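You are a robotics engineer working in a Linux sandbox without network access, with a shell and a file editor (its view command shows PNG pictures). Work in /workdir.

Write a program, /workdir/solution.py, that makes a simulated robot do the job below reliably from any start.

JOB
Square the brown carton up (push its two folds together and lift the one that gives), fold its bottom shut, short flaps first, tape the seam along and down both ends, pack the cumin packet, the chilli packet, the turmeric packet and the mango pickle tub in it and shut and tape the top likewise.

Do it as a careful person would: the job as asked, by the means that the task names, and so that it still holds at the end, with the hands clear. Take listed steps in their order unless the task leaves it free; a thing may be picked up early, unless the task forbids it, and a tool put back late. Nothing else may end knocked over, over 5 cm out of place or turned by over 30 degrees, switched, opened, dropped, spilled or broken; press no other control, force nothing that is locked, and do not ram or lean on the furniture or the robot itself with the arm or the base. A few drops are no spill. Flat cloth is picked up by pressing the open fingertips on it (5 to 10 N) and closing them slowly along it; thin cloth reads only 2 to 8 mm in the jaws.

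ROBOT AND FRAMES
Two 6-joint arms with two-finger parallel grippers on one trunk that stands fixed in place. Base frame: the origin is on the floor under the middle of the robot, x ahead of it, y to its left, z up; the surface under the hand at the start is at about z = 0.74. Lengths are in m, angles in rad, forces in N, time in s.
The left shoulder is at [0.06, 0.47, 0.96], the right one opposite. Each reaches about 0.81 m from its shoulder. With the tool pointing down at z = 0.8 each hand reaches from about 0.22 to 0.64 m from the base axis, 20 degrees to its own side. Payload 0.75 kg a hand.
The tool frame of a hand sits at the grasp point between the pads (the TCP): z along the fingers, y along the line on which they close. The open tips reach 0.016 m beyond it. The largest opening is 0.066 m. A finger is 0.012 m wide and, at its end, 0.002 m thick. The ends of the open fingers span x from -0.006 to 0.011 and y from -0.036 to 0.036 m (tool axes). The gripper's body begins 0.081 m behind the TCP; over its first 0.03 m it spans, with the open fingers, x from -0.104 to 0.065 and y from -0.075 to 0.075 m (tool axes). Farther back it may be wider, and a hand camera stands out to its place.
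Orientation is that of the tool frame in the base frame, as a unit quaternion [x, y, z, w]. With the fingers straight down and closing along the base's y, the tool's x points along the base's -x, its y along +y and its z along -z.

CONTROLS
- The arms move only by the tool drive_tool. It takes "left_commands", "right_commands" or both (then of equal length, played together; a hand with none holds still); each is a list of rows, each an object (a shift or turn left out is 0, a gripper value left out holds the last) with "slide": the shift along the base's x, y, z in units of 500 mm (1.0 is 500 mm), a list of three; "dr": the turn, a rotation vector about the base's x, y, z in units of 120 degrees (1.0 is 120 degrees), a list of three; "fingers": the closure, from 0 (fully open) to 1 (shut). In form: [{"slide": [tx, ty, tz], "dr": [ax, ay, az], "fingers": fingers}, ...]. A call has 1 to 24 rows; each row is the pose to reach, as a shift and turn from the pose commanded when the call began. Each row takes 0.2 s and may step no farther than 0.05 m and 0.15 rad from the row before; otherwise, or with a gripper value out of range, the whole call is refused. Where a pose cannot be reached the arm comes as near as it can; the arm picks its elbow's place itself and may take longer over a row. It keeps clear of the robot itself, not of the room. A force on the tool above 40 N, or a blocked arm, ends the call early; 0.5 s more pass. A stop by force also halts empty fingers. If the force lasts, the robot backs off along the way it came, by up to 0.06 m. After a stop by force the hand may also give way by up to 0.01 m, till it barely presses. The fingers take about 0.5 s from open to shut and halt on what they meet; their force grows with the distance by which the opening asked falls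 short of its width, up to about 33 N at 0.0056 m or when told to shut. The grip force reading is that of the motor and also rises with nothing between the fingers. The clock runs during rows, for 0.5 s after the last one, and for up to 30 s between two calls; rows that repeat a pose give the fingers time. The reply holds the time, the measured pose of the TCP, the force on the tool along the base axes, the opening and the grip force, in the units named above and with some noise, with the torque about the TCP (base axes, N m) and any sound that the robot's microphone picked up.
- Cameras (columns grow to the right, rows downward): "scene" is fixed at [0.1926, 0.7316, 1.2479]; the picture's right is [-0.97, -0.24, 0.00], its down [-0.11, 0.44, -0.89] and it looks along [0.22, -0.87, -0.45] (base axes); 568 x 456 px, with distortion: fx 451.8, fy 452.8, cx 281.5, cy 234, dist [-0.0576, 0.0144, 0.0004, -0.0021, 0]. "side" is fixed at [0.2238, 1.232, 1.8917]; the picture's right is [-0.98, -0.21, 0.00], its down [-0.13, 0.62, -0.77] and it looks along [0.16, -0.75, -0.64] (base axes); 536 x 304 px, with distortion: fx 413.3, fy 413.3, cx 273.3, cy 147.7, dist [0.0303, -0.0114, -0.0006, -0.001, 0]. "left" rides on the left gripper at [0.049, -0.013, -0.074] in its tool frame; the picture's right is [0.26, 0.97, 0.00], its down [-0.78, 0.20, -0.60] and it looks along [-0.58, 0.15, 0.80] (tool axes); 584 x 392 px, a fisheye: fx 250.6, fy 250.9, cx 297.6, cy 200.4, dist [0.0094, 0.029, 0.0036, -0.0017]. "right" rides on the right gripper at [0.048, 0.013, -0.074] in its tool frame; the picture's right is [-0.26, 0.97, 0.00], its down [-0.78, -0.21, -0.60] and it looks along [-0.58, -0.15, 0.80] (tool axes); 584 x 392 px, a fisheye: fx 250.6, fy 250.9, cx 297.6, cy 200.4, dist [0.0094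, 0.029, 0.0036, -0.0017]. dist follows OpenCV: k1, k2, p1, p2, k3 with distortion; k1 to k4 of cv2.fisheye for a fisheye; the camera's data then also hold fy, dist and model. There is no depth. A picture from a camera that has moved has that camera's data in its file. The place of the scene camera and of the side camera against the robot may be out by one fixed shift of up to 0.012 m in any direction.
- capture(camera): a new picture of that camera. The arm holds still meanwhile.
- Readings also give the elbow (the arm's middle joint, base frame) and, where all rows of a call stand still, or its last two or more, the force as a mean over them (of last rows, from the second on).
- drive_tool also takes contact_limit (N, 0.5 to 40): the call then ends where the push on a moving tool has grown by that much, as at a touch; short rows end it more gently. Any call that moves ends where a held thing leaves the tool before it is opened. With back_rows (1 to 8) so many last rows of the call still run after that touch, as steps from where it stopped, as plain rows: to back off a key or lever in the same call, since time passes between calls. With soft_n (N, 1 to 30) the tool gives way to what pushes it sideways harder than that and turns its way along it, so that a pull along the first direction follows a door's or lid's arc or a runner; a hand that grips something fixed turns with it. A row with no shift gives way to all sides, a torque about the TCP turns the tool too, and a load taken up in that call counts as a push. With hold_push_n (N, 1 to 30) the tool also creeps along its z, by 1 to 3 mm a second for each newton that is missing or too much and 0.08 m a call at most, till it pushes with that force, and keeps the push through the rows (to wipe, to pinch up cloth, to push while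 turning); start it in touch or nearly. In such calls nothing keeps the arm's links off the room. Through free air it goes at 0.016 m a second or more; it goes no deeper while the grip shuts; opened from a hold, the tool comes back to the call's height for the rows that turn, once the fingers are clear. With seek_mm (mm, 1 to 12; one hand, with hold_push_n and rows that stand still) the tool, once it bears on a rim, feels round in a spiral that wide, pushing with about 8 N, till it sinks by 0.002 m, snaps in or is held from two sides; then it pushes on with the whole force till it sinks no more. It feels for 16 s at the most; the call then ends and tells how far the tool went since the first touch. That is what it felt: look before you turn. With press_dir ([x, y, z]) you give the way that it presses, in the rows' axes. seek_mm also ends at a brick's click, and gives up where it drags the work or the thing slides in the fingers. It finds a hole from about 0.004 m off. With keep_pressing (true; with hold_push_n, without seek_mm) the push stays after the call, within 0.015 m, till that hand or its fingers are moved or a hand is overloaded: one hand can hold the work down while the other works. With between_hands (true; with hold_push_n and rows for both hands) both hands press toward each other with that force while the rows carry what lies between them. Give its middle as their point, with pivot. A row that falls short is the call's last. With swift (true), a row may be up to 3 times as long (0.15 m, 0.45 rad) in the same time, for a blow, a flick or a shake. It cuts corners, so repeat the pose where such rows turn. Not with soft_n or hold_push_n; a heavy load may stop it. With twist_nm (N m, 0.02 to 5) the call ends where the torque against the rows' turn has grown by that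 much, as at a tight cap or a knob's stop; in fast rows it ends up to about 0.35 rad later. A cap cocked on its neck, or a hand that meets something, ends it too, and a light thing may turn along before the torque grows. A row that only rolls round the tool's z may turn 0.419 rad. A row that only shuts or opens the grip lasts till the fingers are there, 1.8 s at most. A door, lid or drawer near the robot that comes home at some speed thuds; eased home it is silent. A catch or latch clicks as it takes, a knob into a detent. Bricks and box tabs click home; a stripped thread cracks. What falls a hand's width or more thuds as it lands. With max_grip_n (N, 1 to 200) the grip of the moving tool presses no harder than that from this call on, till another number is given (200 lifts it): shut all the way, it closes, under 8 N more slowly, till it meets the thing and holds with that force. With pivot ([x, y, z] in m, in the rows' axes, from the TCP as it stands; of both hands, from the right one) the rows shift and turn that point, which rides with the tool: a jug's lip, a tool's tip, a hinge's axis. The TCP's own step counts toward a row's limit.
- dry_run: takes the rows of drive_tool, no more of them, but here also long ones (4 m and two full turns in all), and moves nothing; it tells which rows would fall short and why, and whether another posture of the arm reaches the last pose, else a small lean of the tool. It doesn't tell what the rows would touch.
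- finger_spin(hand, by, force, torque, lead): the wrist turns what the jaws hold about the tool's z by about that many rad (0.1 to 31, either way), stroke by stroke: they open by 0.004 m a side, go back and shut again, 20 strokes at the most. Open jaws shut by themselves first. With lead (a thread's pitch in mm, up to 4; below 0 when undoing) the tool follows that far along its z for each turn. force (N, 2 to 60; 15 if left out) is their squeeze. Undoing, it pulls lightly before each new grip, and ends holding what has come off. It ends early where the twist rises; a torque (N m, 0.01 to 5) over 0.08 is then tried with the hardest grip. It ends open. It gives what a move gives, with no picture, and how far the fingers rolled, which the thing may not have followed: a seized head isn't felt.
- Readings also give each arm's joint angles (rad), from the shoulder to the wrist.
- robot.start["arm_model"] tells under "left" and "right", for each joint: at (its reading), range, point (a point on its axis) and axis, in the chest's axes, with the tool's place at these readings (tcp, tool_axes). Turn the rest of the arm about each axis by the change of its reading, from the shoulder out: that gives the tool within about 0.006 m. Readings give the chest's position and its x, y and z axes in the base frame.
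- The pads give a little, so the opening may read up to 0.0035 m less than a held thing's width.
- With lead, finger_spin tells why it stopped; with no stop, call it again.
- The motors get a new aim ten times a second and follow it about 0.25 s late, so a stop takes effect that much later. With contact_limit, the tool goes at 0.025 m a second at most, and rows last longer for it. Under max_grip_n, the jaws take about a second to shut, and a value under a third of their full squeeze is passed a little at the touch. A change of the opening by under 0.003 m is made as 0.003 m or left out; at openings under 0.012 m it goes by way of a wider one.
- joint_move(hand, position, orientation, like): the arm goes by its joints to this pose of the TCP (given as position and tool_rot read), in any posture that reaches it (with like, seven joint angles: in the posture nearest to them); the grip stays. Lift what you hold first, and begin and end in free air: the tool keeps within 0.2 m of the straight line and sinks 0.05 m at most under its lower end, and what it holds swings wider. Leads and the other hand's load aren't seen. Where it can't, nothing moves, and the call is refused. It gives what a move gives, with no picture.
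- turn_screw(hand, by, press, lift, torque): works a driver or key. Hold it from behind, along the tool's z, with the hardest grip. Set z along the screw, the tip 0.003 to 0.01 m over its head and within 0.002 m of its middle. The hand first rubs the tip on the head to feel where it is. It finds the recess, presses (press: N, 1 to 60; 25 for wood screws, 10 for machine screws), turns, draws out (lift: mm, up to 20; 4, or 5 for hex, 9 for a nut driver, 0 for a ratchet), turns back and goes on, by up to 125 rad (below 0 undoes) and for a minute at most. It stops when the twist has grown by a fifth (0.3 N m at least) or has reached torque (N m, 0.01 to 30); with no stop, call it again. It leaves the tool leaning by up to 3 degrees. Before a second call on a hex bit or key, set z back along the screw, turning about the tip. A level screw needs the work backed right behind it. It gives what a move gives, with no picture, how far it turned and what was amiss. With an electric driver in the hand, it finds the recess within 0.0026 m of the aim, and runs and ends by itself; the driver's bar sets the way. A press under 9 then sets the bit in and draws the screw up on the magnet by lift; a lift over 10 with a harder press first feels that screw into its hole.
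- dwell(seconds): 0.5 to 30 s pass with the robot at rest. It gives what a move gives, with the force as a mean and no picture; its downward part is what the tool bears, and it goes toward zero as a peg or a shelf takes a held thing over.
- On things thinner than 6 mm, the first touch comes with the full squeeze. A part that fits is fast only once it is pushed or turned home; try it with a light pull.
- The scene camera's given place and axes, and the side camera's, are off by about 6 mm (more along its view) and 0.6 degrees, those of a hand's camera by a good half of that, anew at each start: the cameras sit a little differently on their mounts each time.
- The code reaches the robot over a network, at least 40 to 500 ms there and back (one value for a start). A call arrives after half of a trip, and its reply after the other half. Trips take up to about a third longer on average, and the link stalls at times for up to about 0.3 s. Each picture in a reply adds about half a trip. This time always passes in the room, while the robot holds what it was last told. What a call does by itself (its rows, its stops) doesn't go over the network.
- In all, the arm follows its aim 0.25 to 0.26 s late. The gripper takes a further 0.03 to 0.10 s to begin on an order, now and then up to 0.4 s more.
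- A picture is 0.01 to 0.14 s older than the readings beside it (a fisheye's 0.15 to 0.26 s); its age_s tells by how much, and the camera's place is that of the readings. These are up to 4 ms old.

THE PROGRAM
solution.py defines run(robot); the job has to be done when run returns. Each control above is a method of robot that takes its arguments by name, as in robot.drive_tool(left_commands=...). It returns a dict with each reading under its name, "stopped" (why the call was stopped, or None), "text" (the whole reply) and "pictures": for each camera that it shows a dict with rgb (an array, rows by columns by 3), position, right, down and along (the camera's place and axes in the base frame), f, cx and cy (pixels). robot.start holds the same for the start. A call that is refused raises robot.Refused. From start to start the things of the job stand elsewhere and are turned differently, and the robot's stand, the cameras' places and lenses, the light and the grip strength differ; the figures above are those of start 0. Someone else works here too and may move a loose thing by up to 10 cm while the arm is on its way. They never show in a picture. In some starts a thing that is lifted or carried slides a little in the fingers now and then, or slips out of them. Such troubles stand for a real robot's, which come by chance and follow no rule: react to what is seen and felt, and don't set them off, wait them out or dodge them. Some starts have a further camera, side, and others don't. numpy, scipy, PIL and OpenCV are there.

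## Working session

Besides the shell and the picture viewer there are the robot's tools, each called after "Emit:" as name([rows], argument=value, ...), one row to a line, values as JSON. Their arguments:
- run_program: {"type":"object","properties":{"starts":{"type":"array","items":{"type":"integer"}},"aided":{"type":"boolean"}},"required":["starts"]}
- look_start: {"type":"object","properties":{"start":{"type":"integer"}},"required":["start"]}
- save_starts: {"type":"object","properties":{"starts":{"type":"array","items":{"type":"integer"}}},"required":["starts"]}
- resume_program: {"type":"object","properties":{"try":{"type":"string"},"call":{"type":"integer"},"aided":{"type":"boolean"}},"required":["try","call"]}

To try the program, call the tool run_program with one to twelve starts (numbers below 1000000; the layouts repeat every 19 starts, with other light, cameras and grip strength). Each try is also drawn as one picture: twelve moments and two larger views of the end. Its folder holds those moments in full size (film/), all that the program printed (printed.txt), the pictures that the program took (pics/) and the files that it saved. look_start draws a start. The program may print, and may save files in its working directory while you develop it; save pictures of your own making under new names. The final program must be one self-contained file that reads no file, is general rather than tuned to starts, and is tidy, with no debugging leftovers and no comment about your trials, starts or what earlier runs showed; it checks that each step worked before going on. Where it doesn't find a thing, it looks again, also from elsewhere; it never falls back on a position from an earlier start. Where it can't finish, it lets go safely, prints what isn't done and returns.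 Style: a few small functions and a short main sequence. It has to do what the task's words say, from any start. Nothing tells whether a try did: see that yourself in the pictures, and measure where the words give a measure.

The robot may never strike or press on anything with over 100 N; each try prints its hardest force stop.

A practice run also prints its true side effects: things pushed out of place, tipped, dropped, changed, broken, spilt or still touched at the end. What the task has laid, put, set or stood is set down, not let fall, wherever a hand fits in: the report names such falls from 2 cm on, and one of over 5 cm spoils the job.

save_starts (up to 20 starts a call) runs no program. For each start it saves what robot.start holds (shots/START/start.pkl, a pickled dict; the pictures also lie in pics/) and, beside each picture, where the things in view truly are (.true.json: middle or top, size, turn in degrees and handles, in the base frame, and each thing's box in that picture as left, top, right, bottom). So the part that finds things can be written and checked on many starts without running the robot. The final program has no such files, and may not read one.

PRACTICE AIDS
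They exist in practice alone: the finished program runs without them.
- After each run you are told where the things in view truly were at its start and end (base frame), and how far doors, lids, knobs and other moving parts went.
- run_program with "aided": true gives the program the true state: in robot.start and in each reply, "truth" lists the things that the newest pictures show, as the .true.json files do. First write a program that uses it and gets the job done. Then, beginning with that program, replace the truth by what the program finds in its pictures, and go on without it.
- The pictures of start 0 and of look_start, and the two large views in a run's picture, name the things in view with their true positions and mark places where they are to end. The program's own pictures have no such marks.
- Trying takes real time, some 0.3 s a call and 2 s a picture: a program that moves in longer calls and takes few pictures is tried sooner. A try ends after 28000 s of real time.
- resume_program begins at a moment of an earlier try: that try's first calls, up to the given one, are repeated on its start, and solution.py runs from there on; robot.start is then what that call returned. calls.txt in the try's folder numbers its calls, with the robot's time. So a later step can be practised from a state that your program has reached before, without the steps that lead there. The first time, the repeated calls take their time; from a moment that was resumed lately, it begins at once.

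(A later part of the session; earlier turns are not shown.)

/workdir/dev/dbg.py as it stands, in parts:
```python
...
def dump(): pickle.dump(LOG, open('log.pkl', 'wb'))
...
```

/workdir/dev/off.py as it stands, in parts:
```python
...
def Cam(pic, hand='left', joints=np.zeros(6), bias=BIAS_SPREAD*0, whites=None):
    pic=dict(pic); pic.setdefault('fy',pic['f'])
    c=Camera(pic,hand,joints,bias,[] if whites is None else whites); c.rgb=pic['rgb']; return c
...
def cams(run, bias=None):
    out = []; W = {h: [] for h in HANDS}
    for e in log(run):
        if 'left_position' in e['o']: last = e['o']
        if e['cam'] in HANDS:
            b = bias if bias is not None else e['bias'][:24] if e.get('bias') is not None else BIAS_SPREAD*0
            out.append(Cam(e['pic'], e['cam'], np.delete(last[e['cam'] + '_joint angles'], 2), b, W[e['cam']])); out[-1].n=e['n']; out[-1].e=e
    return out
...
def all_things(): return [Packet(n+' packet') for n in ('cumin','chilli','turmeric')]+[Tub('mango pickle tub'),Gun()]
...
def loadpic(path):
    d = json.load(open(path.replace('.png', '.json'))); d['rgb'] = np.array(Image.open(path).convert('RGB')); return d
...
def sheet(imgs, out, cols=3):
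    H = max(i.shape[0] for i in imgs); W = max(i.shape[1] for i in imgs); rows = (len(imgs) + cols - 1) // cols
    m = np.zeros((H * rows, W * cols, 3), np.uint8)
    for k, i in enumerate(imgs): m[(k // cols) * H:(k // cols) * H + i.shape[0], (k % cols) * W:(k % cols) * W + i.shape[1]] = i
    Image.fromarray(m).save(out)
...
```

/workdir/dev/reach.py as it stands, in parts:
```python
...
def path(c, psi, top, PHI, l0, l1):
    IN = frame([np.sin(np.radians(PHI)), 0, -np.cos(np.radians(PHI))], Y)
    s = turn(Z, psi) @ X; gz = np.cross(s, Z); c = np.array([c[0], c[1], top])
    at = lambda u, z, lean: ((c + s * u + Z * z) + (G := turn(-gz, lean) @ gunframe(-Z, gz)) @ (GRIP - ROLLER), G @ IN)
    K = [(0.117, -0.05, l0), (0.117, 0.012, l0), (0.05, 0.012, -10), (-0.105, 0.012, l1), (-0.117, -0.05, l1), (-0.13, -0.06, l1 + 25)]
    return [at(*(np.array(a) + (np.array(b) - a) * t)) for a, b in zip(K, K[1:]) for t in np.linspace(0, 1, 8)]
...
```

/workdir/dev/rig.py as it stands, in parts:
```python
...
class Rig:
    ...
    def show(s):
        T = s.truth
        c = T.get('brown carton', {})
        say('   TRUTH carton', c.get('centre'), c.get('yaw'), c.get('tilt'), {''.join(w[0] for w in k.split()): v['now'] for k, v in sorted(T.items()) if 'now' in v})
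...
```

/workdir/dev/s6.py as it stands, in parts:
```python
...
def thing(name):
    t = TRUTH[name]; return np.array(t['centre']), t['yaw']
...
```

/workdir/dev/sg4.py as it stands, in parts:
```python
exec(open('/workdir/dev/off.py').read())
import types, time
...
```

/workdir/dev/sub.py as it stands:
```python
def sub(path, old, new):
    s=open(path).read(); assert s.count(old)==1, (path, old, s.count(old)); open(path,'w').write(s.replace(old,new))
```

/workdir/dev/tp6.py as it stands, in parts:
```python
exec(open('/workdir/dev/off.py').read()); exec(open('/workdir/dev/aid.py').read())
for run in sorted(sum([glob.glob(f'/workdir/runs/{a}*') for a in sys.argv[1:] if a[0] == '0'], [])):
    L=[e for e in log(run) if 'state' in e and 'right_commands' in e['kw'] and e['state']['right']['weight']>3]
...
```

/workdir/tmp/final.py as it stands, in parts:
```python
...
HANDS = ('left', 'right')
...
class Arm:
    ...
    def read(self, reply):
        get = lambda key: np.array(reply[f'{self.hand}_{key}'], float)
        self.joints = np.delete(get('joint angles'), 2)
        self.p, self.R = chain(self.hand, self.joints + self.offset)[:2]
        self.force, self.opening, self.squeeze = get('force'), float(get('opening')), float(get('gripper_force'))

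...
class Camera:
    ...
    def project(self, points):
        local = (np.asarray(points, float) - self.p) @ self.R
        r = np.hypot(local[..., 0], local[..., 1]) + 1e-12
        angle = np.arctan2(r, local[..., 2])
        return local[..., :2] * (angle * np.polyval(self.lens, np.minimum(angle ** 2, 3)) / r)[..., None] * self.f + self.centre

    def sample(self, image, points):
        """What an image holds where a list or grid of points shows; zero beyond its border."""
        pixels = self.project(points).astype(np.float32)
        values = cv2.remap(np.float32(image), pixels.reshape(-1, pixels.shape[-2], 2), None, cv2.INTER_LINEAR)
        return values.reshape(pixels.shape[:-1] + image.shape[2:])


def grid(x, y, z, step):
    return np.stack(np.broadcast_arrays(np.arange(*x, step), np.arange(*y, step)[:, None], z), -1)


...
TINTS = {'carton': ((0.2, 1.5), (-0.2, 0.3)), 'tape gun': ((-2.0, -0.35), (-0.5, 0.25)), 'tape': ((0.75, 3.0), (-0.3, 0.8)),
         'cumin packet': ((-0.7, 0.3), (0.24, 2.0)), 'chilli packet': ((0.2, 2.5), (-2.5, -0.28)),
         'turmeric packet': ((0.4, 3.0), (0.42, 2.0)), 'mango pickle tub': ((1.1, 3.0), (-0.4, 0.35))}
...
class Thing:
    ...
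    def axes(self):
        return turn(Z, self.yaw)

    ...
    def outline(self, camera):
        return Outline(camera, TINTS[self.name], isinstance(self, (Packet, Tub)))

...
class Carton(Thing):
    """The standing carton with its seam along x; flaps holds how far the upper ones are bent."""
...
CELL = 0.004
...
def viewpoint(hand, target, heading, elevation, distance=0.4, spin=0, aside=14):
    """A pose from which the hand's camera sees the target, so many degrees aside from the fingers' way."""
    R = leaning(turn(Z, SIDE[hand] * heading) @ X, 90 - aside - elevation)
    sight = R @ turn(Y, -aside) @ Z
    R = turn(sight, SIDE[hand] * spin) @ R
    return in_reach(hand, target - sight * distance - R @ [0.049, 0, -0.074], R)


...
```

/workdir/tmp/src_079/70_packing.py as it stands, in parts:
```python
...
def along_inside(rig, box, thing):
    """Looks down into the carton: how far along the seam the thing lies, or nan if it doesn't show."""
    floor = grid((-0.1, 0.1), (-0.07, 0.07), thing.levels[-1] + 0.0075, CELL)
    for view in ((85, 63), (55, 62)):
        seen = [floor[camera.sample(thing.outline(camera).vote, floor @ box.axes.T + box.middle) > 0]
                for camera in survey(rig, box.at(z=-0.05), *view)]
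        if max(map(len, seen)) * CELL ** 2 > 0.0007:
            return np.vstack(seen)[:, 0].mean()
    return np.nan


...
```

View /workdir/tmp/m.png

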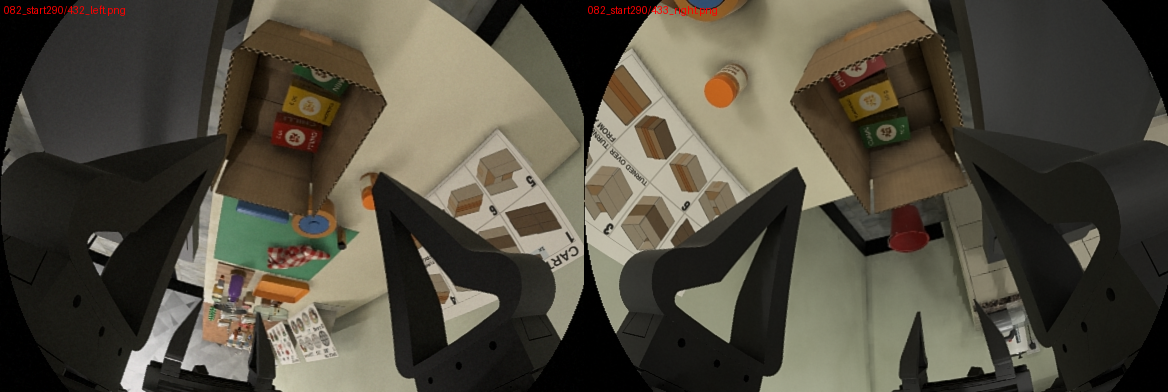

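```bash
cd /workdir; cat > dev/ins2.py <<'E'
exec(open('/workdir/dev/off.py').read())
# collects the looks into the carton, with the table's white of their run
out = []
for run in sorted(sum([glob.glob(f'/workdir/runs/{a}*') for a in sys.argv[1:]], [])):
    for hand in HANDS:
        fs = sorted(glob.glob(f'{run}/pics/*_{hand}.png')); W = []
        mount = np.array([-0.58, 0.15 * (1 if hand == 'left' else -1), 0.80])
        want = [viewpoint(hand, np.array([0.305, 0, 0.793]), *v) for v in ((85, 63), (55, 62))]
        for k, f in enumerate(fs):
            d = json.load(open(f[:-3] + 'json')); n = int(os.path.basename(f)[:3])
            if 'along' not in d: continue
            v = [np.linalg.norm(d['along'] - R @ mount) < 0.1 and np.linalg.norm(d['position'] - p - R @ [0.049, 0, -0.074]) < 0.05 for p, R in want]; hit = n > 215 and any(v)
            if k % 3 == 0 or hit:
                c = Cam(loadpic(f), hand, whites=W)
                if hit: out.append((run[-12:], n, hand, v.index(True), c))
for o in out: o[4].tint = np.float16(o[4].tint); o[4].light = np.float16(o[4].light)
pickle.dump(out, open(f'/workdir/tmp/ins_{sys.argv[1]}.pkl', 'wb')); print(len(out))
E
(python3 dev/ins2.py 082 & python3 dev/ins2.py 079 & wait); cat > dev/ins3.py <<'E'
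exec(open('/workdir/dev/off.py').read())
things = all_things()[:4]
for a in sys.argv[1:]:
    L = pickle.load(open(f'/workdir/tmp/ins_{a}.pkl', 'rb')); L.sort(key=lambda o: o[:2]); last = None
    for run, n, hand, v, c in L:
        c.tint, c.light = np.float32(c.tint), np.float32(c.light)
        box = Carton(np.array([0.305, 0]), 90, True); r = []
        for th in things:
            floor = grid((-0.1, 0.1), (-0.07, 0.07), th.levels[-1] + 0.0075, CELL)
            r.append(int((c.sample(th.outline(c).vote, floor @ box.axes.T + box.middle) > 0).sum() * CELL ** 2 * 1e4))
        if run != last: print('\n' + run[-3:], end=' '); last = run
        print(f"{n}{hand[0]}{'*'*v}:" + ','.join(map(str, r)), end=' ')
E
python3 dev/ins3.py 082 079
```

```text
206
230

283 263r*:0,0,0,0 280r*:0,0,0,0 310r*:21,0,2,0 312l:40,0,0,0 313r:13,0,0,0 325r*:49,0,0,0 342r*:50,0,0,0 373r*:53,13,0,0 375l:42,47,0,0 376r:38,11,0,0 378l:42,46,0,0 379r:36,12,0,0 381l:41,47,0,0 382r:35,12,0,0 408l:34,44,59,3 409r:18,14,58,0 425l*:27,56,59,6 453l:33,44,60,26 454r:17,27,57,0 
284 280r*:0,0,0,0 297r*:0,0,0,0 328r*:47,0,4,0 330l:32,0,0,0 331r:25,0,3,0 348r*:47,0,2,0 379r*:42,42,5,0 381l:11,62,0,0 382r:12,39,7,0 384l:12,62,0,0 385r:11,38,4,0 387l:12,61,0,0 388r:13,38,4,0 405r*:40,34,6,0 429r*:37,37,47,0 431l:11,57,55,1 432r:7,38,64,0 457r*:33,37,47,7 459l:12,57,58,24 460r:8,41,59,1 469r*:22,0,24,5 486r*:14,0,25,5 
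285 290l:14,0,0,0 291r:24,0,0,0 353l:20,51,0,0 354r:36,9,1,0 356l:21,50,0,0 357r:35,9,1,0 359l:22,51,0,0 360r:36,9,1,0 403l:21,47,41,1 404r:31,7,20,0 431l:23,47,43,24 432r:32,25,19,2 
286 233r*:0,0,0,0 300l:32,0,0,0 301r:42,0,0,0 330r*:58,0,0,0 362l:35,57,0,0 363r:54,15,1,0 365l:35,61,0,0 366r:54,15,0,0 368l:35,58,0,0 369r:56,16,1,0 386r*:59,13,0,0 412l:29,52,48,3 413r:45,15,47,0 434l:30,50,48,3 435r:44,15,47,0 437l*:41,52,48,2 438r*:44,32,54,0 465l:31,52,51,23 466r:43,33,43,1 
287 297l:30,0,0,0 298r:27,0,2,0 325l:37,0,0,0 326r:44,0,3,0 328l*:47,0,0,0 329r*:45,0,1,0 362l:27,30,0,0 363r:39,15,0,0 365l:28,29,0,0 366r:43,15,0,0 368l:28,30,0,0 369r:42,13,1,0 412l:26,23,51,1 413r:37,14,46,0 440l:26,23,52,30 441r:37,27,53,0 
288 323l:5,0,0,0 324r:26,0,8,0 374l:5,37,0,0 375r:24,18,4,0 377l:6,38,0,0 378r:24,18,4,0 380l:6,38,0,0 381r:24,17,5,0 424l:4,31,28,0 425r:18,13,28,0 479l:8,45,51,28 480r:32,35,46,2 
289 256l*:0,0,0,0 257r*:0,0,0,0 288r*:45,0,1,0 290l:16,0,0,0 291r:49,0,0,0 303r*:45,0,0,0 318l*:35,0,0,0 319r*:45,0,0,0 352l:36,57,0,0 353r:48,14,0,0 355l:36,58,0,0 356r:48,14,0,0 358l:37,56,0,0 359r:49,15,0,0 383r*:45,13,54,0 385l:32,52,48,1 386r:46,15,51,0 417l*:26,55,52,0 418r*:45,13,53,0 420l:30,55,48,0 421r:47,15,49,0 423l*:37,54,53,0 424r*:45,32,52,0 448l*:25,57,54,11 449r*:45,11,46,0 451l:31,56,55,20 452r:46,19,49,1 461r*:32,0,15,3 
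290 303l:25,0,0,0 304r:35,0,2,0 365l:19,55,0,0 366r:37,15,7,0 368l:20,55,0,0 369r:36,14,7,0 371l:19,55,0,0 372r:37,14,7,0 415l:18,47,43,4 416r:36,16,46,0 432l:17,47,46,7 433r:35,16,44,0 
291 297l:9,0,0,0 298r:32,0,0,0 331l:9,40,0,0 332r:31,15,0,0 334l:10,41,0,0 335r:31,15,0,0 337l:10,41,0,0 338r:31,16,0,0 386l:16,56,0,0 387r:44,25,0,0 389l*:20,54,0,0 390r*:41,42,0,0 416l:11,50,45,1 417r:35,24,47,0 444l:11,50,47,22 445r:34,40,44,0 
292 261r*:0,0,0,0 278r*:0,0,0,0 307l*:31,0,0,0 308r*:55,0,2,0 310l:35,0,0,0 311r:48,0,0,0 322l*:31,0,0,0 323r*:52,0,2,0 353l*:13,66,0,0 354r*:53,28,1,0 356l:22,57,0,0 357r:55,22,1,0 359l:23,58,0,0 360r:55,23,0,0 362l:24,58,0,0 363r:54,23,1,0 379l*:15,66,0,0 380r*:54,20,0,0 403l*:12,64,56,3 404r*:47,25,56,0 406l:19,52,58,2 407r:47,23,43,0 423l*:11,63,61,5 424r*:47,23,54,0 448l*:15,59,54,17 451l:21,52,59,24 452r:47,40,57,0 459l*:0,53,13,13 477l*:0,39,14,16 478r*:19,0,22,1 490r*:0,0,0,0 
293 261l*:0,0,0,0 275l*:0,0,0,0 278l:0,0,0,0 279r:0,0,0,0 281l*:0,0,0,0 282r*:0,0,0,0 298l*:0,0,0,0 329l*:24,0,0,0 332l:29,0,0,0 333r:43,0,1,0 382l:14,57,0,0 383r:37,22,1,0 386l:15,56,0,0 387r:37,22,2,0 389l:15,56,0,0 390r:36,23,3,0 413l*:12,55,52,1 416l:14,53,48,1 417r:34,20,43,0 429r*:43,26,54,0 444l*:8,59,55,1 463l*:12,59,55,1 466l:14,60,55,1 467r:44,27,59,0 469l*:28,57,50,1 470r*:42,42,59,0 494l*:7,57,55,11 497l:15,58,59,19 498r:45,41,56,0 506l*:0,53,9,8 535l*:0,0,3,0 
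294 293l:22,0,0,0 294r:46,0,1,0 339l:20,47,0,0 340r:50,18,1,0 342l:21,46,0,0 343r:48,19,3,0 345l:20,45,0,0 346r:49,19,3,0 389l:18,40,39,2 390r:44,15,44,0 434l:18,39,41,25 435r:44,31,35,2 
271 307l:21,0,0,0 308r:34,0,3,0 369l:13,58,0,0 370r:36,19,3,0 372l:14,56,0,0 373r:37,20,2,0 375l:14,56,0,0 376r:36,19,2,0 419l:16,48,45,1 420r:36,12,35,0 447l:14,48,48,26 448r:34,29,33,1 
272 299l:6,0,0,0 300r:25,0,1,0 345l:19,49,0,0 346r:40,6,2,0 348l:19,49,0,0 349r:41,6,1,0 351l:19,48,0,0 352r:44,6,0,0 395l:20,46,39,0 396r:39,6,42,0 424l:21,47,42,20 425r:38,22,34,1 
273 255l*:0,0,0,0 256r*:0,0,0,0 274r*:0,0,0,0 292r*:0,0,0,0 294l:0,0,0,0 295r:0,0,0,0 297l*:0,0,0,0 298r*:0,0,0,0 328r*:43,0,3,0 330l:32,0,0,0 331r:37,0,4,0 342l*:31,0,0,0 343r*:57,0,3,0 373l*:0,61,0,0 374r*:60,47,0,0 376l:8,55,0,0 377r:62,42,1,0 379l:10,58,0,0 380r:62,41,2,0 382l:11,57,0,0 383r:62,42,2,0 395r*:56,40,5,0 410l*:7,60,0,0 411r*:52,41,3,0 428l*:11,60,0,0 429r*:50,42,6,0 431l:9,63,0,0 432r:51,38,1,0 434l*:27,56,0,0 435r*:52,46,2,0 459r*:49,34,52,0 461l:10,58,53,8 462r:43,35,51,0 478l*:9,51,51,7 479r*:52,29,61,0 503l*:8,49,54,23 504r*:48,32,62,1 506l:12,55,56,18 507r:43,42,61,1 515l*:0,49,9,19 545r*:0,0,0,0 
275 294l:21,0,0,0 295r:55,0,0,0 339l:10,57,0,0 340r:58,31,0,0 342l:11,56,0,0 343r:57,31,0,0 345l:10,56,0,0 346r:57,31,0,0 390l:11,49,47,0 391r:49,29,54,0 435l:10,49,49,22 436r:49,42,49,1 
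276 260l*:0,0,0,0 261r*:0,0,0,0 292r*:50,0,10,0 294l:8,0,0,0 295r:47,0,3,0 307r*:50,0,3,0 324r*:50,0,5,0 342l*:27,0,0,0 343r*:50,0,5,0 345l:28,0,0,0 346r:53,0,1,0 348l*:34,0,0,0 349r*:49,0,3,0 382l:22,58,0,0 383r:51,22,2,0 385l:23,58,0,0 386r:51,23,0,0 388l:23,58,0,0 389r:50,23,6,0 405l*:19,62,0,0 429l*:15,56,52,3 432l:23,55,51,2 433r:49,25,55,0 457l*:16,54,53,16 460l:22,55,50,21 461r:49,36,56,1 469l*:0,44,15,11 470r*:18,0,34,5 486l*:0,30,20,15 510r*:0,0,0,0 
277 296l:40,0,0,0 297r:41,0,0,0 358l:40,56,0,0 359r:48,14,0,0 362l:41,56,0,0 363r:49,14,0,0 365l:43,57,0,0 366r:49,14,0,0 386l:41,55,0,0 387r:49,12,0,0 390l*:48,65,0,0 391r*:49,28,0,0 417l:37,58,60,2 418r:45,14,44,0 445l:35,58,63,11 446r:45,29,43,0 
278 313l:38,0,0,0 314r:25,0,0,0 375l:36,62,0,0 376r:49,9,0,0 378l:36,62,0,0 379r:52,10,0,0 381l:36,62,0,0 382r:50,11,0,0 425l:31,56,52,3 426r:44,10,47,0 447l:32,56,54,2 448r:44,10,41,0 450l*:44,59,53,0 451r*:44,28,50,0 475l*:26,59,54,29 478l:30,54,56,24 479r:45,28,47,0 
279 259r*:0,0,0,0 292l:43,0,0,0 293r:46,0,0,0 338r*:53,18,0,0 340l:40,60,0,0 341r:55,16,0,0 343l:41,59,0,0 344r:55,15,0,0 346l:43,59,0,0 347r:55,15,0,0 364r*:53,20,0,0 390l:36,51,55,0 391r:50,17,47,0 416r*:49,22,44,0 419l:36,54,60,24 420r:50,33,46,1 
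280 301l:19,0,0,0 302r:31,0,3,0 352l:10,47,0,0 353r:35,17,0,0 355l:11,47,0,0 356r:35,17,0,0 358l:11,47,0,0 359r:35,17,0,0 370l*:13,63,0,0 386l*:11,64,0,0 410l*:10,56,56,5 414l:14,54,53,3 415r:32,22,47,0 430l:14,53,53,3 431r:33,22,47,0 433l*:27,55,50,3 434r*:27,34,49,0 450l*:9,56,58,4 475l*:8,54,57,28 478l:14,53,55,23 479r:33,33,47,0 
281 293l:23,0,0,0 294r:23,0,2,0 344l:10,52,0,0 345r:27,21,1,0 347l:10,52,0,0 348r:24,22,1,0 350l:10,52,0,0 351r:26,22,1,0 394l:9,47,40,1 395r:19,19,32,0 433l:12,57,58,22 434r:21,42,50,1 
282 288r*:0,0,0,0 321l:38,0,0,0 322r:42,0,0,0 350l:38,0,0,0 351r:53,0,0,0 353l*:49,0,0,0 354r*:53,0,0,0 405l:45,58,0,0 406r:51,11,0,0 408l:44,58,0,0 409r:56,10,0,0 411l:44,58,0,0 412r:54,10,0,0 455l:39,54,54,1 456r:48,11,49,0 483l:38,53,56,24 484r:49,27,49,2 
```

```bash
cd /workdir; cat > dev/ins4.py <<'E'
exec(open('/workdir/dev/off.py').read())
things = all_things()[:4]
L = pickle.load(open('/workdir/tmp/ins_082.pkl', 'rb')) + pickle.load(open('/workdir/tmp/ins_079.pkl', 'rb'))
want = {('290', 432): 3, ('273', 461): 3, ('283', 408): 3, ('277', 445): 3, ('273', 506): 3, ('293', 497): 3, ('288', 324): 2, ('290', 366): 2, ('276', 389): 2}
ims = []
for run, n, hand, v, c in L:
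    if (run[-3:], n) in want:
        c.tint, c.light = np.float32(c.tint), np.float32(c.light); th = things[want[run[-3:], n]]
        box = Carton(np.array([0.305, 0]), 90, True)
        floor = grid((-0.1, 0.1), (-0.07, 0.07), th.levels[-1] + 0.0075, 0.0008) @ box.axes.T + box.middle
        im = np.uint8(np.clip(c.sample(c.rgb, floor) * 1.6, 0, 255)); vote = np.uint8(c.sample(th.outline(c).vote, floor) > 0)
        cv2.drawContours(im, cv2.findContours(vote, cv2.RETR_LIST, cv2.CHAIN_APPROX_NONE)[0], -1, (255, 0, 255), 1)
        cv2.putText(im, f'{run[-3:]} {n}', (2, 12), 0, 0.45, (255, 255, 255), 1); ims.append(cv2.resize(im, None, fx=1.5, fy=1.5))
sheet(ims, '/workdir/tmp/m.png', 3)
E
python3 dev/ins4.py
```

```text
(no output)
```

View /workdir/tmp/m.png

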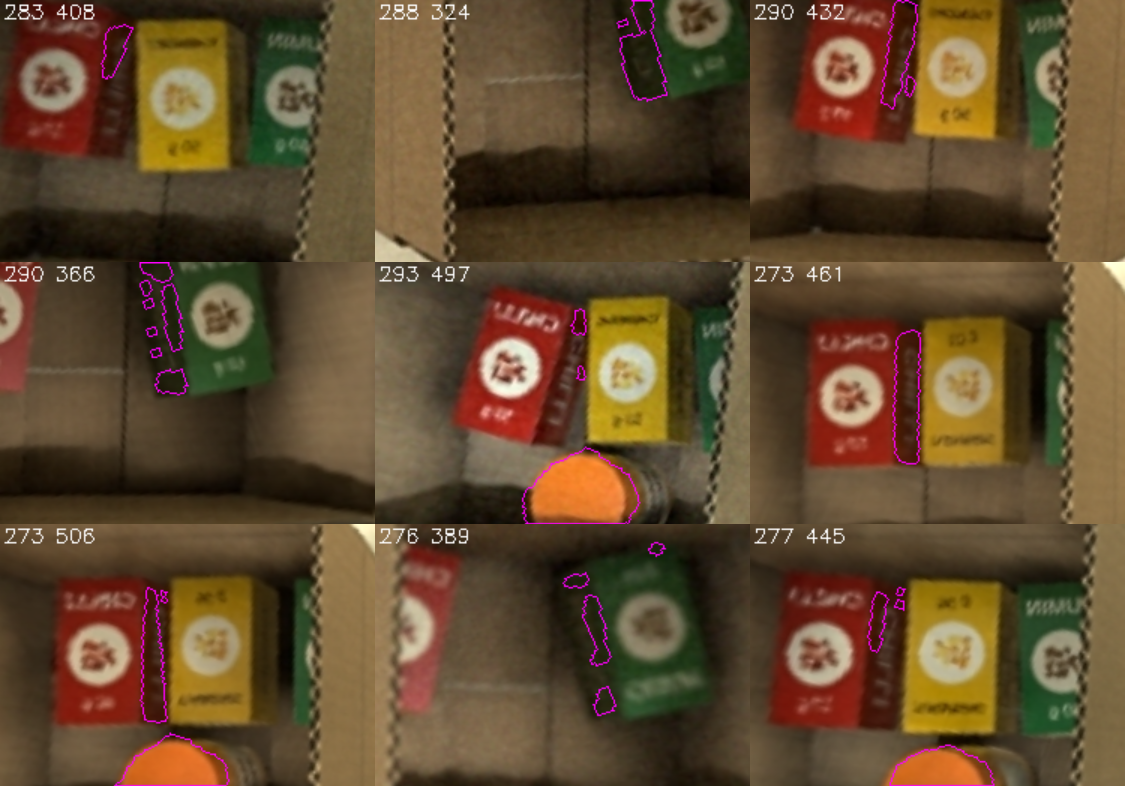

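```bash
cd /workdir; cat > dev/ins5.py <<'E'
exec(open('/workdir/dev/off.py').read())
things = all_things()[:4]
L = pickle.load(open('/workdir/tmp/ins_082.pkl', 'rb')) + pickle.load(open('/workdir/tmp/ins_079.pkl', 'rb')); L.sort(key=lambda o: o[:2])
D = {}
for run, n, hand, v, c in L:
    c.tint, c.light = np.float32(c.tint), np.float32(c.light)
    box = Carton(np.array([0.305, 0]), 90, True); r = []
    for th in things:
        floor = grid((-0.1, 0.1), (-0.075, 0.075), th.levels[-1] + 0.0075, CELL) @ box.axes.T + box.middle
        vote, light = c.sample(th.outline(c).vote, floor) > 0, c.sample(c.light, floor)
        r.append([(vote & (light > t)).sum() * CELL ** 2 * 1e4 for t in (0, 35, 45, 55, 65)])
    D[run[-3:], n, hand, v] = np.array(r)
P = [(k, np.maximum(a, D[k[0], k[1] + 1, 'right', k[3]])) for k, a in D.items() if k[2] == 'left' and (k[0], k[1] + 1, 'right', k[3]) in D]
for t in range(4):
    print(things[t].name)
    for j, name in enumerate((0, 35, 45, 55, 65)):
        s = np.sort([a[t, j] for k, a in P]); print('  ', name, np.int32(np.round(s[(s > 0.9)][:34])).tolist())
E
python3 dev/ins5.py
```

```text
cumin packet
   0 [12, 12, 12, 12, 13, 19, 20, 21, 22, 23, 26, 27, 27, 27, 27, 28, 28, 28, 29, 29, 30, 32, 33, 34, 34, 34, 35, 35, 35, 35, 35, 35, 35, 36]
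   35 [4, 6, 8, 8, 8, 9, 10, 12, 14, 16, 16, 17, 17, 17, 18, 18, 18, 18, 18, 18, 18, 19, 19, 19, 20, 21, 21, 21, 21, 21, 21, 21, 21, 21]
   45 [1, 3, 4, 4, 5, 5, 6, 7, 8, 8, 9, 9, 10, 11, 11, 11, 11, 11, 11, 11, 11, 12, 12, 12, 12, 13, 13, 13, 13, 13, 13, 14, 14, 14]
   55 [1, 2, 2, 2, 3, 4, 4, 5, 5, 5, 5, 6, 6, 6, 6, 7, 7, 7, 7, 7, 7, 8, 8, 8, 8, 8, 8, 8, 8, 8, 8, 8, 8, 8]
   65 [1, 1, 2, 2, 2, 2, 3, 3, 3, 3, 3, 4, 4, 4, 4, 4, 4, 4, 4, 4, 4, 4, 5, 5, 5, 5, 5, 5, 5, 5, 5, 5, 5, 5]
chilli packet
   0 [26, 29, 32, 32, 33, 35, 40, 41, 42, 42, 43, 43, 44, 44, 45, 46, 47, 47, 48, 48, 48, 49, 49, 50, 50, 50, 50, 50, 50, 50, 51, 51, 51, 51]
   35 [24, 26, 26, 32, 32, 33, 35, 41, 41, 41, 42, 42, 43, 43, 44, 44, 44, 44, 44, 46, 46, 46, 47, 47, 47, 48, 49, 49, 49, 50, 50, 50, 50, 50]
   45 [4, 25, 26, 30, 30, 32, 32, 33, 33, 36, 36, 37, 37, 37, 39, 39, 40, 40, 41, 41, 41, 41, 41, 41, 41, 41, 42, 42, 42, 42, 42, 42, 43, 43]
   55 [20, 24, 24, 25, 25, 26, 27, 28, 29, 29, 29, 30, 30, 31, 32, 32, 33, 33, 34, 34, 35, 35, 35, 35, 35, 36, 36, 36, 37, 37, 37, 37, 37, 37]
   65 [14, 15, 16, 17, 18, 19, 20, 20, 21, 21, 21, 21, 22, 22, 22, 23, 24, 24, 25, 25, 25, 27, 28, 28, 28, 28, 28, 29, 29, 29, 29, 29, 29, 29]
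turmeric packet
   0 [1, 1, 1, 1, 1, 1, 1, 1, 1, 1, 1, 1, 1, 2, 2, 2, 2, 2, 2, 2, 2, 2, 2, 2, 2, 2, 2, 2, 2, 2, 2, 3, 3, 3]
   35 [12, 16, 30, 36, 37, 38, 40, 40, 40, 41, 41, 42, 43, 45, 46, 46, 47, 47, 47, 47, 48, 48, 48, 48, 49, 49, 49, 49, 49, 49, 49, 50, 50, 50]
   45 [10, 15, 27, 33, 34, 34, 36, 36, 38, 38, 39, 39, 40, 40, 41, 42, 43, 43, 43, 44, 44, 44, 44, 44, 44, 44, 44, 44, 44, 44, 44, 45, 45, 45]
   55 [8, 15, 26, 32, 33, 33, 34, 35, 36, 36, 36, 37, 38, 38, 38, 38, 39, 39, 39, 39, 39, 40, 40, 40, 40, 41, 41, 41, 41, 42, 42, 42, 42, 42]
   65 [2, 13, 24, 29, 30, 31, 32, 33, 33, 34, 34, 34, 34, 35, 35, 35, 35, 36, 36, 37, 37, 37, 37, 37, 38, 38, 38, 38, 38, 38, 38, 38, 38, 39]
mango pickle tub
   0 [1, 1, 1, 1, 1, 1, 1, 1, 1, 2, 2, 2, 2, 2, 3, 3, 3, 3, 3, 3, 4, 4, 4, 4, 4, 4, 5, 7, 8, 9, 11, 11, 15, 16]
   35 [1, 1, 1, 1, 1, 1, 1, 1, 2, 2, 2, 2, 2, 2, 2, 3, 3, 3, 3, 3, 3, 3, 4, 4, 7, 8, 9, 11, 11, 12, 15, 20, 22, 22]
   45 [1, 1, 1, 1, 1, 1, 1, 2, 3, 3, 4, 5, 10, 11, 11, 13, 17, 19, 19, 20, 20, 20, 20, 20, 20, 21, 22, 22, 22, 22, 22, 22, 22, 23]
   55 [8, 10, 11, 12, 15, 17, 17, 18, 18, 19, 19, 19, 19, 20, 20, 20, 21, 21, 21, 21, 21, 22, 23, 23, 23, 27]
   65 [7, 9, 11, 12, 14, 15, 16, 17, 17, 18, 18, 18, 18, 18, 19, 19, 19, 19, 19, 20, 20, 21, 21, 21, 22, 25]
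```

```bash
cd /workdir; python3 - <<'E'
import sys; sys.path.insert(0,'dev')
from sub import sub
sub('src/70_packing.py', '''    """Looks down into the carton: how far along the seam the thing lies, or nan if it doesn't show."""
    floor = grid((-0.1, 0.1), (-0.07, 0.07), thing.levels[-1] + 0.0075, CELL)
    for view in ((85, 63), (55, 62)):
        seen = [floor[camera.sample(thing.outline(camera).vote, floor @ box.axes.T + box.middle) > 0]
''', '''    """Looks down into the carton: how far along the seam the thing lies, or nan if it doesn't show.

    The shaded sides of the packets look orange or yellow, so these tints count only where they are bright."""
    floor = grid((-0.1, 0.1), (-0.074, 0.074), thing.levels[-1] + 0.0075, CELL)
    points, dimmest = floor @ box.axes.T + box.middle, 55 if TINTS[thing.name][0][0] > 0.3 else 0
    for view in ((85, 63), (55, 62)):
        seen = [floor[camera.sample(thing.outline(camera).vote * (camera.light > dimmest), points) > 0]
''')
E
cat src/60_taping.py; ls runs/082_start294 runs/082_start294/film
```

```text
# ---------------------------------------------------------------- the tape gun

# In the gun's own axes as it lies: x from the handle to the nose, z up.
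GRIP, BALANCE = np.array([-0.045, -0.017, -0.007]), np.array([0.03, -0.005, -0.005])
ROLLER, NOSE = np.array([0.141, -0.051, 0]), np.array([0.15, -0.051, -0.029])
HOLD = frame(turn(Y, -38) @ -Z, -Y)
TAPE = np.array([*disc(0.036, 0.008, 0.0535, (-0.024, 0.024)), block([0.107, -0.0115, 0], turn(Z, -62), (0.101, 0.001, 0.048)),
                 block([0.143, -0.058, 0], turn(Z, 25), (0.015, 0.001, 0.049))])
TAPE_FRONT = ((-0.005, -0.026), (0.015, -0.041), (0.036, -0.045), (0.06, -0.04), (0.08, -0.022), (0.1, 0), (0.115, -0.026),
              (0.13, -0.052), (0.143, -0.062))
ON_TAPE = np.array([(*spot, z) for spot in TAPE_FRONT for z in (-0.017, 0, 0.017)])
BESIDE_TAPE = np.array([(*spot, z) for spot in TAPE_FRONT for z in (-0.035, 0.035)])
ON_HANDLE = np.array(list(product((-0.03, -0.045, -0.06), [-0.028], (-0.008, 0.008))))
ROLLER_RADIUS, GUN_WEIGHT = 0.0115, 4.2
END = LENGTH / 2 + CARD + ROLLER_RADIUS

# The roller's place from the middle of the seam, the gun's lean, the roller's push, and the hand's roll against that push.
Step = namedtuple('Step', 'along up lean forward down wind across', defaults=[0.0] * 4)


def tipped(gun, angle, back=0.0, yaw=0.0, up=0.0):
    """The hand on the handle of the gun, which is raised by an angle on its nose; the nose lies so far back from its place."""
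    G = turn(Z, yaw) @ gun.axes @ turn(Y, angle)
    return gun.at(NOSE[0] - back, NOSE[1] + yaw * 0.0005, up) + G @ (gun.grip - NOSE), G @ gun.hold


def take_gun(rig, gun):
    """Raises the gun on its nose before it is lifted, so that it hangs from the fingers and doesn't turn in them."""
    gun.grip, gun.hold, middle = GRIP, HOLD, gun.middle
    rig.travel(None, [tipped(gun, 0, up=0.22)], fingers=dict(right=0))
    rig.go('right', tipped(gun, 0, up=0.08))
    if not recognise(rig, gun, [rig.look('right')], 1.1, wobble=WOBBLE / 100) or np.linalg.norm(gun.middle - middle) > 0.03:
        raise Stopped('the tape gun is not where it was')
    rig.go('right', tipped(gun, 0, up=0.04))
    rig.go('right', tipped(gun, 0), step=0.015)
    rig.go('right', fingers=1, free=False, max_grip_n=200)
    if not 0.012 < rig.arm['right'].opening < 0.03:
        raise Stopped('the tape gun was missed')
    rising = (10, 0.003), (25, 0.018), (40, 0.047), (55, 0.087, -6)
    rig.go('right', *[(*tipped(gun, *step), Z * 3) for step in rising], free=False)
    rig.arm['right'].carry(GUN_WEIGHT, HOLD.T @ (BALANCE - GRIP), HOLD.T @ (ROLLER - GRIP))
    rig.go('right', tipped(gun, 66, 0.115, -30), tipped(gun, 76, 0.145, -55, 0.006), tipped(gun, 80, 0.16, -68, 0.11))


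def put_gun(rig, gun, rest):
    """Lays the gun as rest lies: stands it on its nose and draws the handle back and down, as a steep gun jams if pushed."""
    gun.moved(rest.middle, rest.yaw)
    rig.go('right', tipped(gun, 80, 0.15, -68, 0.11), tipped(gun, 76, 0.12, -55, 0.018))
    rig.go('right', tipped(gun, 72, 0.113, -48, 0.002), free=False, step=0.008)
    rig.arm['right'].carry(GUN_WEIGHT / 2)
    sinking = (60, 0.116, -25), (42, 0.116, -4), (28, 0.06), (15, 0.015), (5, 0.002), (0,)
    rig.go('right', *[tipped(gun, *step) for step in sinking], free=False, step=0.015)
    rig.arm['right'].carry()
    rig.go('right', fingers=0, free=False)
    rig.go('right', tipped(gun, 0, up=0.04), tipped(gun, 0, up=0.22), free=False)


def seat(droop, ahead, above):
    """Where and how the hand holds a gun that has turned and slid in the fingers."""
    return GRIP + [ahead, 0, above], turn(Y, -droop) @ HOLD


def sits_well(gun):
    return np.all(np.abs(gun.grip - GRIP)[::2] < [0.025, 0.017])


def sight_gun(rig, gun):
    """Finds in the left camera how the gun sits in the fingers, first by its tints and then by the tape's outline."""
    def pose(values):
        grip, hold = seat(*values)
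        return arm.p - arm.R @ hold.T @ grip, arm.R @ hold.T

    def mean(image, points, values):
        p, G = pose(values)
        return camera.sample(image, p + points @ G.T).mean()

    def doubt(values):
        return sum(mean(image, points, values) for image, points in wrong) + np.abs(values) @ [0.004, 4, 4]

    arm, camera = rig.arm['right'], rig.look('left')
    tape, card, handle = (Outline(camera, TINTS[name]) for name in ('tape', 'carton', 'tape gun'))
    orange, blue, other = np.float32([tape.vote > 0, handle.vote > 0, np.maximum(tape.vote, card.vote) < 0])
    wrong = (other + blue, ON_TAPE), (orange / 2, BESIDE_TAPE), ((orange - blue) / 2, ON_HANDLE)
    rough = min(product(range(-30, 31, 3), np.arange(-0.11, 0.005, 0.01), (-0.01, 0, 0.01)), key=doubt)
    values = fit(rig, lambda values: placed(TAPE, *pose(values)), rough, [5, 0.008, 0.004], [tape])[0]
    seen = mean(orange, ON_TAPE, values) > 0.25
    if seen:
        gun.grip, gun.hold = seat(*values)
    return seen


# ---------------------------------------------------------------- taping

def roll(rig, box, gun, *way, free=False, **options):
    """Takes the roller through steps and gives where it is read to be; allows for its sideways drift."""
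    def pose(along, up, lean, forward, down, wind, across):
        G = box.axes @ turn(Y, -lean) @ np.column_stack([-Z, X, -Y])
        drift = np.interp(along, [-END, 0.04, END - 0.02], [-0.003, 0.002, 0.015 if box.upright else 0.006])
        roller = origin + box.axes @ [along, across - drift + abs(wind) * 0.0006, up]
        return roller + G @ (gun.grip - ROLLER), G @ gun.hold @ turn(Z, wind), box.axes @ [forward, 0, -down]

    arm, origin = rig.arm['right'], box.at(z=0.003 + ROLLER_RADIUS)
    rig.go('right', *[pose(*Step(*step)) for step in way], free=free, **options)
    return (arm.p + arm.R @ gun.hold.T @ (ROLLER - gun.grip) - origin) @ box.axes


def unwound(rig):
    """How often the tape was heard to unwind since it last snapped."""
    return rig.heard.split('snap')[-1].count('rip')


def winding(arm):
    """How far the hand is rolled at a wall: a weak grip bears the roller's push only once the handle has pried it open."""
    return np.clip(1.45 * (29.5 - arm.squeeze), 0, 14)


def tape_far_wall(rig, box, gun):
    """Rolls up the far wall till the tape is heard to unwind."""
    steer = partial(roll, rig, box, gun)
    for wind in winding(rig.arm['right']) + np.array([0, 4]):
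        steer(Step(END + 0.02, 0.04, 0, across=-0.12))
        steer((END + 0.02, 0.025, 0), free=True)
        if not (sight_gun(rig, gun) and sits_well(gun)):
            raise Stopped('the tape gun does not sit well in the hand')
        steer((END + 0.022, -0.02, -8), (END + 0.022, -0.074, -8), (END + 0.018, -0.068, -8), free=True)
        steer((END + 0.012, -0.064, -8), free=True)
        rig.heard = ''
        steer(Step(END - 0.003, -0.058, -8, forward=wind / 6 - 6.5, down=-3, wind=0.8 * wind),
              Step(END - 0.003, -0.02, -8, forward=wind / 6 - 7.5, down=-3, wind=1.2 * wind), step=0.004)
        if unwound(rig) > 1:
            return
        steer((END + 0.02, -0.02, -8), (END + 0.02, 0.025, 0))
    raise Stopped('the tape did not take')


def tape_far_edge(rig, box, gun):
    """Rolls on up till the roller comes over the edge, brings it back in line there, and sets it on the seam."""
    steer = partial(roll, rig, box, gun)
    steer(Step(END - 0.005, -0.01, -8, forward=-4, down=-3), step=0.004)
    for up in np.arange(0, 0.022, 0.004):
        if steer(Step(END - 0.018, up, -6, forward=-2, down=-2), step=0.005)[0] < END - 0.025:
            break
    steer((END - 0.026, up + 0.011, -5), step=0.005)
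    sight_gun(rig, gun)
    way = (END - 0.03, up + 0.009, -5), Step(END - 0.032, -0.002, -4, down=8), Step(END - 0.075, -0.002, 3, down=10)
    if steer(*way, step=0.008)[0] > END - 0.055:
        raise Stopped('the roller did not get over the far edge')
    if 'snap' in rig.heard:
        raise Stopped('the tape tore at the far edge')
    sight_gun(rig, gun)


def tape_along(rig, box, gun):
    """Rolls along the seam to the near edge, leaning the gun ever more."""
    roll(rig, box, gun, Step(0.11 - END, -0.002, 10, down=10), Step(0.06 - END, -0.002, 25, down=8),
         Step(0.025 - END, 0, 52, down=6), Step(0.006 - END, 0, 57, down=5), step=0.008, spin=0.06)


def press_near_wall(steer, arm, out, low):
    """Touches the wall and rolls down it. A gun that pries the fingers apart sinks: it is raised and pushed more gently."""
    seated, wind, wall = arm.opening, winding(arm), 0.002 - END
    touch = partial(Step, wall, lean=66, forward=3.5 - wind / 5, wind=-wind / 3)
    reached = steer((out, low, 64), touch(low - 0.004), step=0.004)[2]
    sunk = 10 * max(arm.opening - seated, 0)
    low += np.clip(sunk - reached - 0.022, 0, min(sunk, 0.01))
    pried = sunk / 0.025 + wind / 50
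    push, wind = np.clip(6.3 - 3.2 * pried, 4, 6), wind * np.clip(1.35 - 0.8 * pried, 0.6, 1.2)
    steer(touch(low - 0.004), Step(wall, low - 0.009 + wind / 3000, 67, push - 1, wind=-0.9 * wind), step=0.004, spin=0.04)
    return steer(Step(wall, -0.058, 67, forward=push + 0.5, wind=-wind), step=0.004)[2] < wind / 400 - 0.04


def tape_near_wall(rig, box, gun, deeper):
    """Takes the roller round the near edge, more widely if it catches there, and presses the tape on close under it."""
    steer = partial(roll, rig, box, gun)
    for out, depth in (-END - 0.005, 0.04), (-END - 0.012, 0.042), (-END - 0.019, 0.044):
        reached = steer(Step(out, -0.006, 59, down=2), (out, -0.02, 62), step=0.005)[2]
        if press_near_wall(steer, rig.arm['right'], out, -depth - deeper - reached):
            return
    raise Stopped('the roller did not get over the near edge')


def cut_tape(rig, box, gun):
    """Tips the blade onto the tape and lifts the gun off."""
    roll(rig, box, gun, Step(0.002 - END, -0.056, 42, forward=4), (-0.028 - END, -0.052, 40), step=0.008, spin=0.05)
    roll(rig, box, gun, (-0.038 - END, 0.05, 32), step=0.02)


def stow_gun(rig, box, gun, rest):
    """Lays the gun down as rest lies; unless it is known to have slid, the left camera looks at it once more before."""
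    if sits_well(gun):
        roll(rig, box, gun, Step(0, 0.09, 10, across=-0.12), Step(END, 0.08, 0, across=-0.1), Step(END, 0.07, 0, across=-0.03))
        rig.travel([over_seam(box, 0.07)], fingers=dict(left=0))
        sight_gun(rig, gun)
    roll(rig, box, gun, Step(END + 0.005, 0.06, 0, across=-0.2))
    put_gun(rig, gun, rest)


def tape_seam(rig, box, gun, rest, deeper):
    """Tapes the seam and notes whether the strip is in one piece; lays the gun down, also if the taping was stopped."""
    locate(rig, gun)
    park(rig, 'left')
    take_gun(rig, gun)
    try:
        hold_seam(rig, box)
        tape_far_wall(rig, box, gun)
        tape_far_edge(rig, box, gun)
        hold_edge(rig, box)
        tape_along(rig, box, gun)
        tape_near_wall(rig, box, gun, deeper)
        box.taped = 'snap' not in rig.heard and unwound(rig) > 7
        cut_tape(rig, box, gun)
    except Failed:
        draw_back(rig, 'right', TABLE + box.rim + 0.25)
        raise
    finally:
        rig.go('left', (rig.arm['left'].p + box.axes @ [0, 0.02, 0.05], None), free=False)
        if rig.arm['right'].opening > 0.012:
            stow_gun(rig, box, gun, rest)


def tape_shows(camera, image, box, along, up):
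    """How much more an image holds on the carton's middle than on the bare card on both sides of it."""
    spots = [[box.at(along, y + d, up) for d in np.linspace(-0.008, 0.008, 9)] for y in (-0.052, 0, 0.052)]
    return np.median(camera.sample(image, spots), 1) @ [-0.5, 1, -0.5]


def seam_is_taped(rig, box):
    rig.travel([viewpoint('left', box.at(), 35 - box.yaw, 50)], fingers=dict(left=0))
    camera = rig.look('left')
    return sum(tape_shows(camera, camera.tint[..., 0], box, along, 0.004) > 0.3 for along in np.linspace(-0.09, 0.09, 7)) > 4


def ends_are_taped(rig, box):
    """On the walls the tape looks warmer than the card or, where it mirrors the table, brighter."""
    def shows(camera, along):
        image = camera.tint[..., 0] + np.log(camera.light + 4)
        return max(tape_shows(camera, image, box, along, up) for up in (-0.028, -0.036)) > 0.13

    wall = LENGTH / 2 + CARD
    rig.travel([viewpoint('left', box.at(-wall, 0, -0.02), 30 - box.yaw, 40, 0.2, aside=42)],
               [viewpoint('right', box.at(wall, 0, -0.02), 135 + box.yaw, 45, 0.18, aside=42)], fingers=dict(left=0, right=0))
    return shows(rig.look('left'), -wall) and shows(rig.look('right'), wall)


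runs/082_start294:
calls.txt
film
film.png
pics
printed.txt
solution.py

runs/082_start294/film:
00_0s.png
01_39s.png
02_77s.png
03_110s.png
04_154s.png
05_224s.png
06_282s.png
07_395s.png
08_545s.png
09_680s.png
10_796s.png
11_897s.png
```

```bash
cd /workdir; cat > dev/ver.py <<'E'
exec(open('/workdir/dev/off.py').read())
# for each try: last look inside (left), the top seam, both end walls
runs = sorted(sum([glob.glob(f'/workdir/runs/{a}*') for a in sys.argv[2:]], [])); ims = []
mount = np.array([-0.58, 0.15, 0.80]); p, R = viewpoint('left', np.array([0.305, 0, 0.793]), 85, 63)
def crop(f, target, size, name):
    c = Cam(loadpic(f)); u, v = np.int32(c.project(np.array([target]))[0]); h = size // 2
    im = cv2.copyMakeBorder(c.rgb, 200, 200, 200, 200, 0)[v + 200 - h:v + 200 + h, u + 200 - h:u + 200 + h]
    im = cv2.resize(np.uint8(np.clip(im * 1.5, 0, 255)), (190, 190), interpolation=cv2.INTER_AREA); cv2.putText(im, name, (2, 12), 0, 0.42, (255, 255, 0), 1); return im
for run in runs:
    fs = sorted(f for f in glob.glob(f'{run}/pics/*.png') if 'left' in f or 'right' in f); J = [json.load(open(f[:-3] + 'json')) for f in fs]
    ins = [f for f, d in zip(fs, J) if 'left' in f and np.linalg.norm(d['along'] - R @ mount) < 0.1 and np.linalg.norm(d['position'] - p - R @ [0.049, 0, -0.074]) < 0.05][-1]
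    k = [k for k in range(2, len(fs)) if 'left' in fs[k - 2] and 'left' in fs[k - 1] and 'right' in fs[k] and J[k]['position'][2] < 1.0 and J[k - 1]['position'][2] < 1.0][-1]
    ahead = lambda d, s: np.array(d['position']) + np.array(d['along']) * s
    ims += [crop(ins, [0.305, 0, 0.8], 170, run[-3:]), crop(fs[k - 2], [0.385, 0.0, 0.84], 220, os.path.basename(fs[k - 2])[:3])]
    ims += [crop(fs[j], ahead(J[j], 0.2), 260, os.path.basename(fs[j])[:3]) for j in (k - 1, k)]
sheet(ims, sys.argv[1], 8)
E
python3 dev/ver.py tmp/m.png 082
```

```text
(no output)
```

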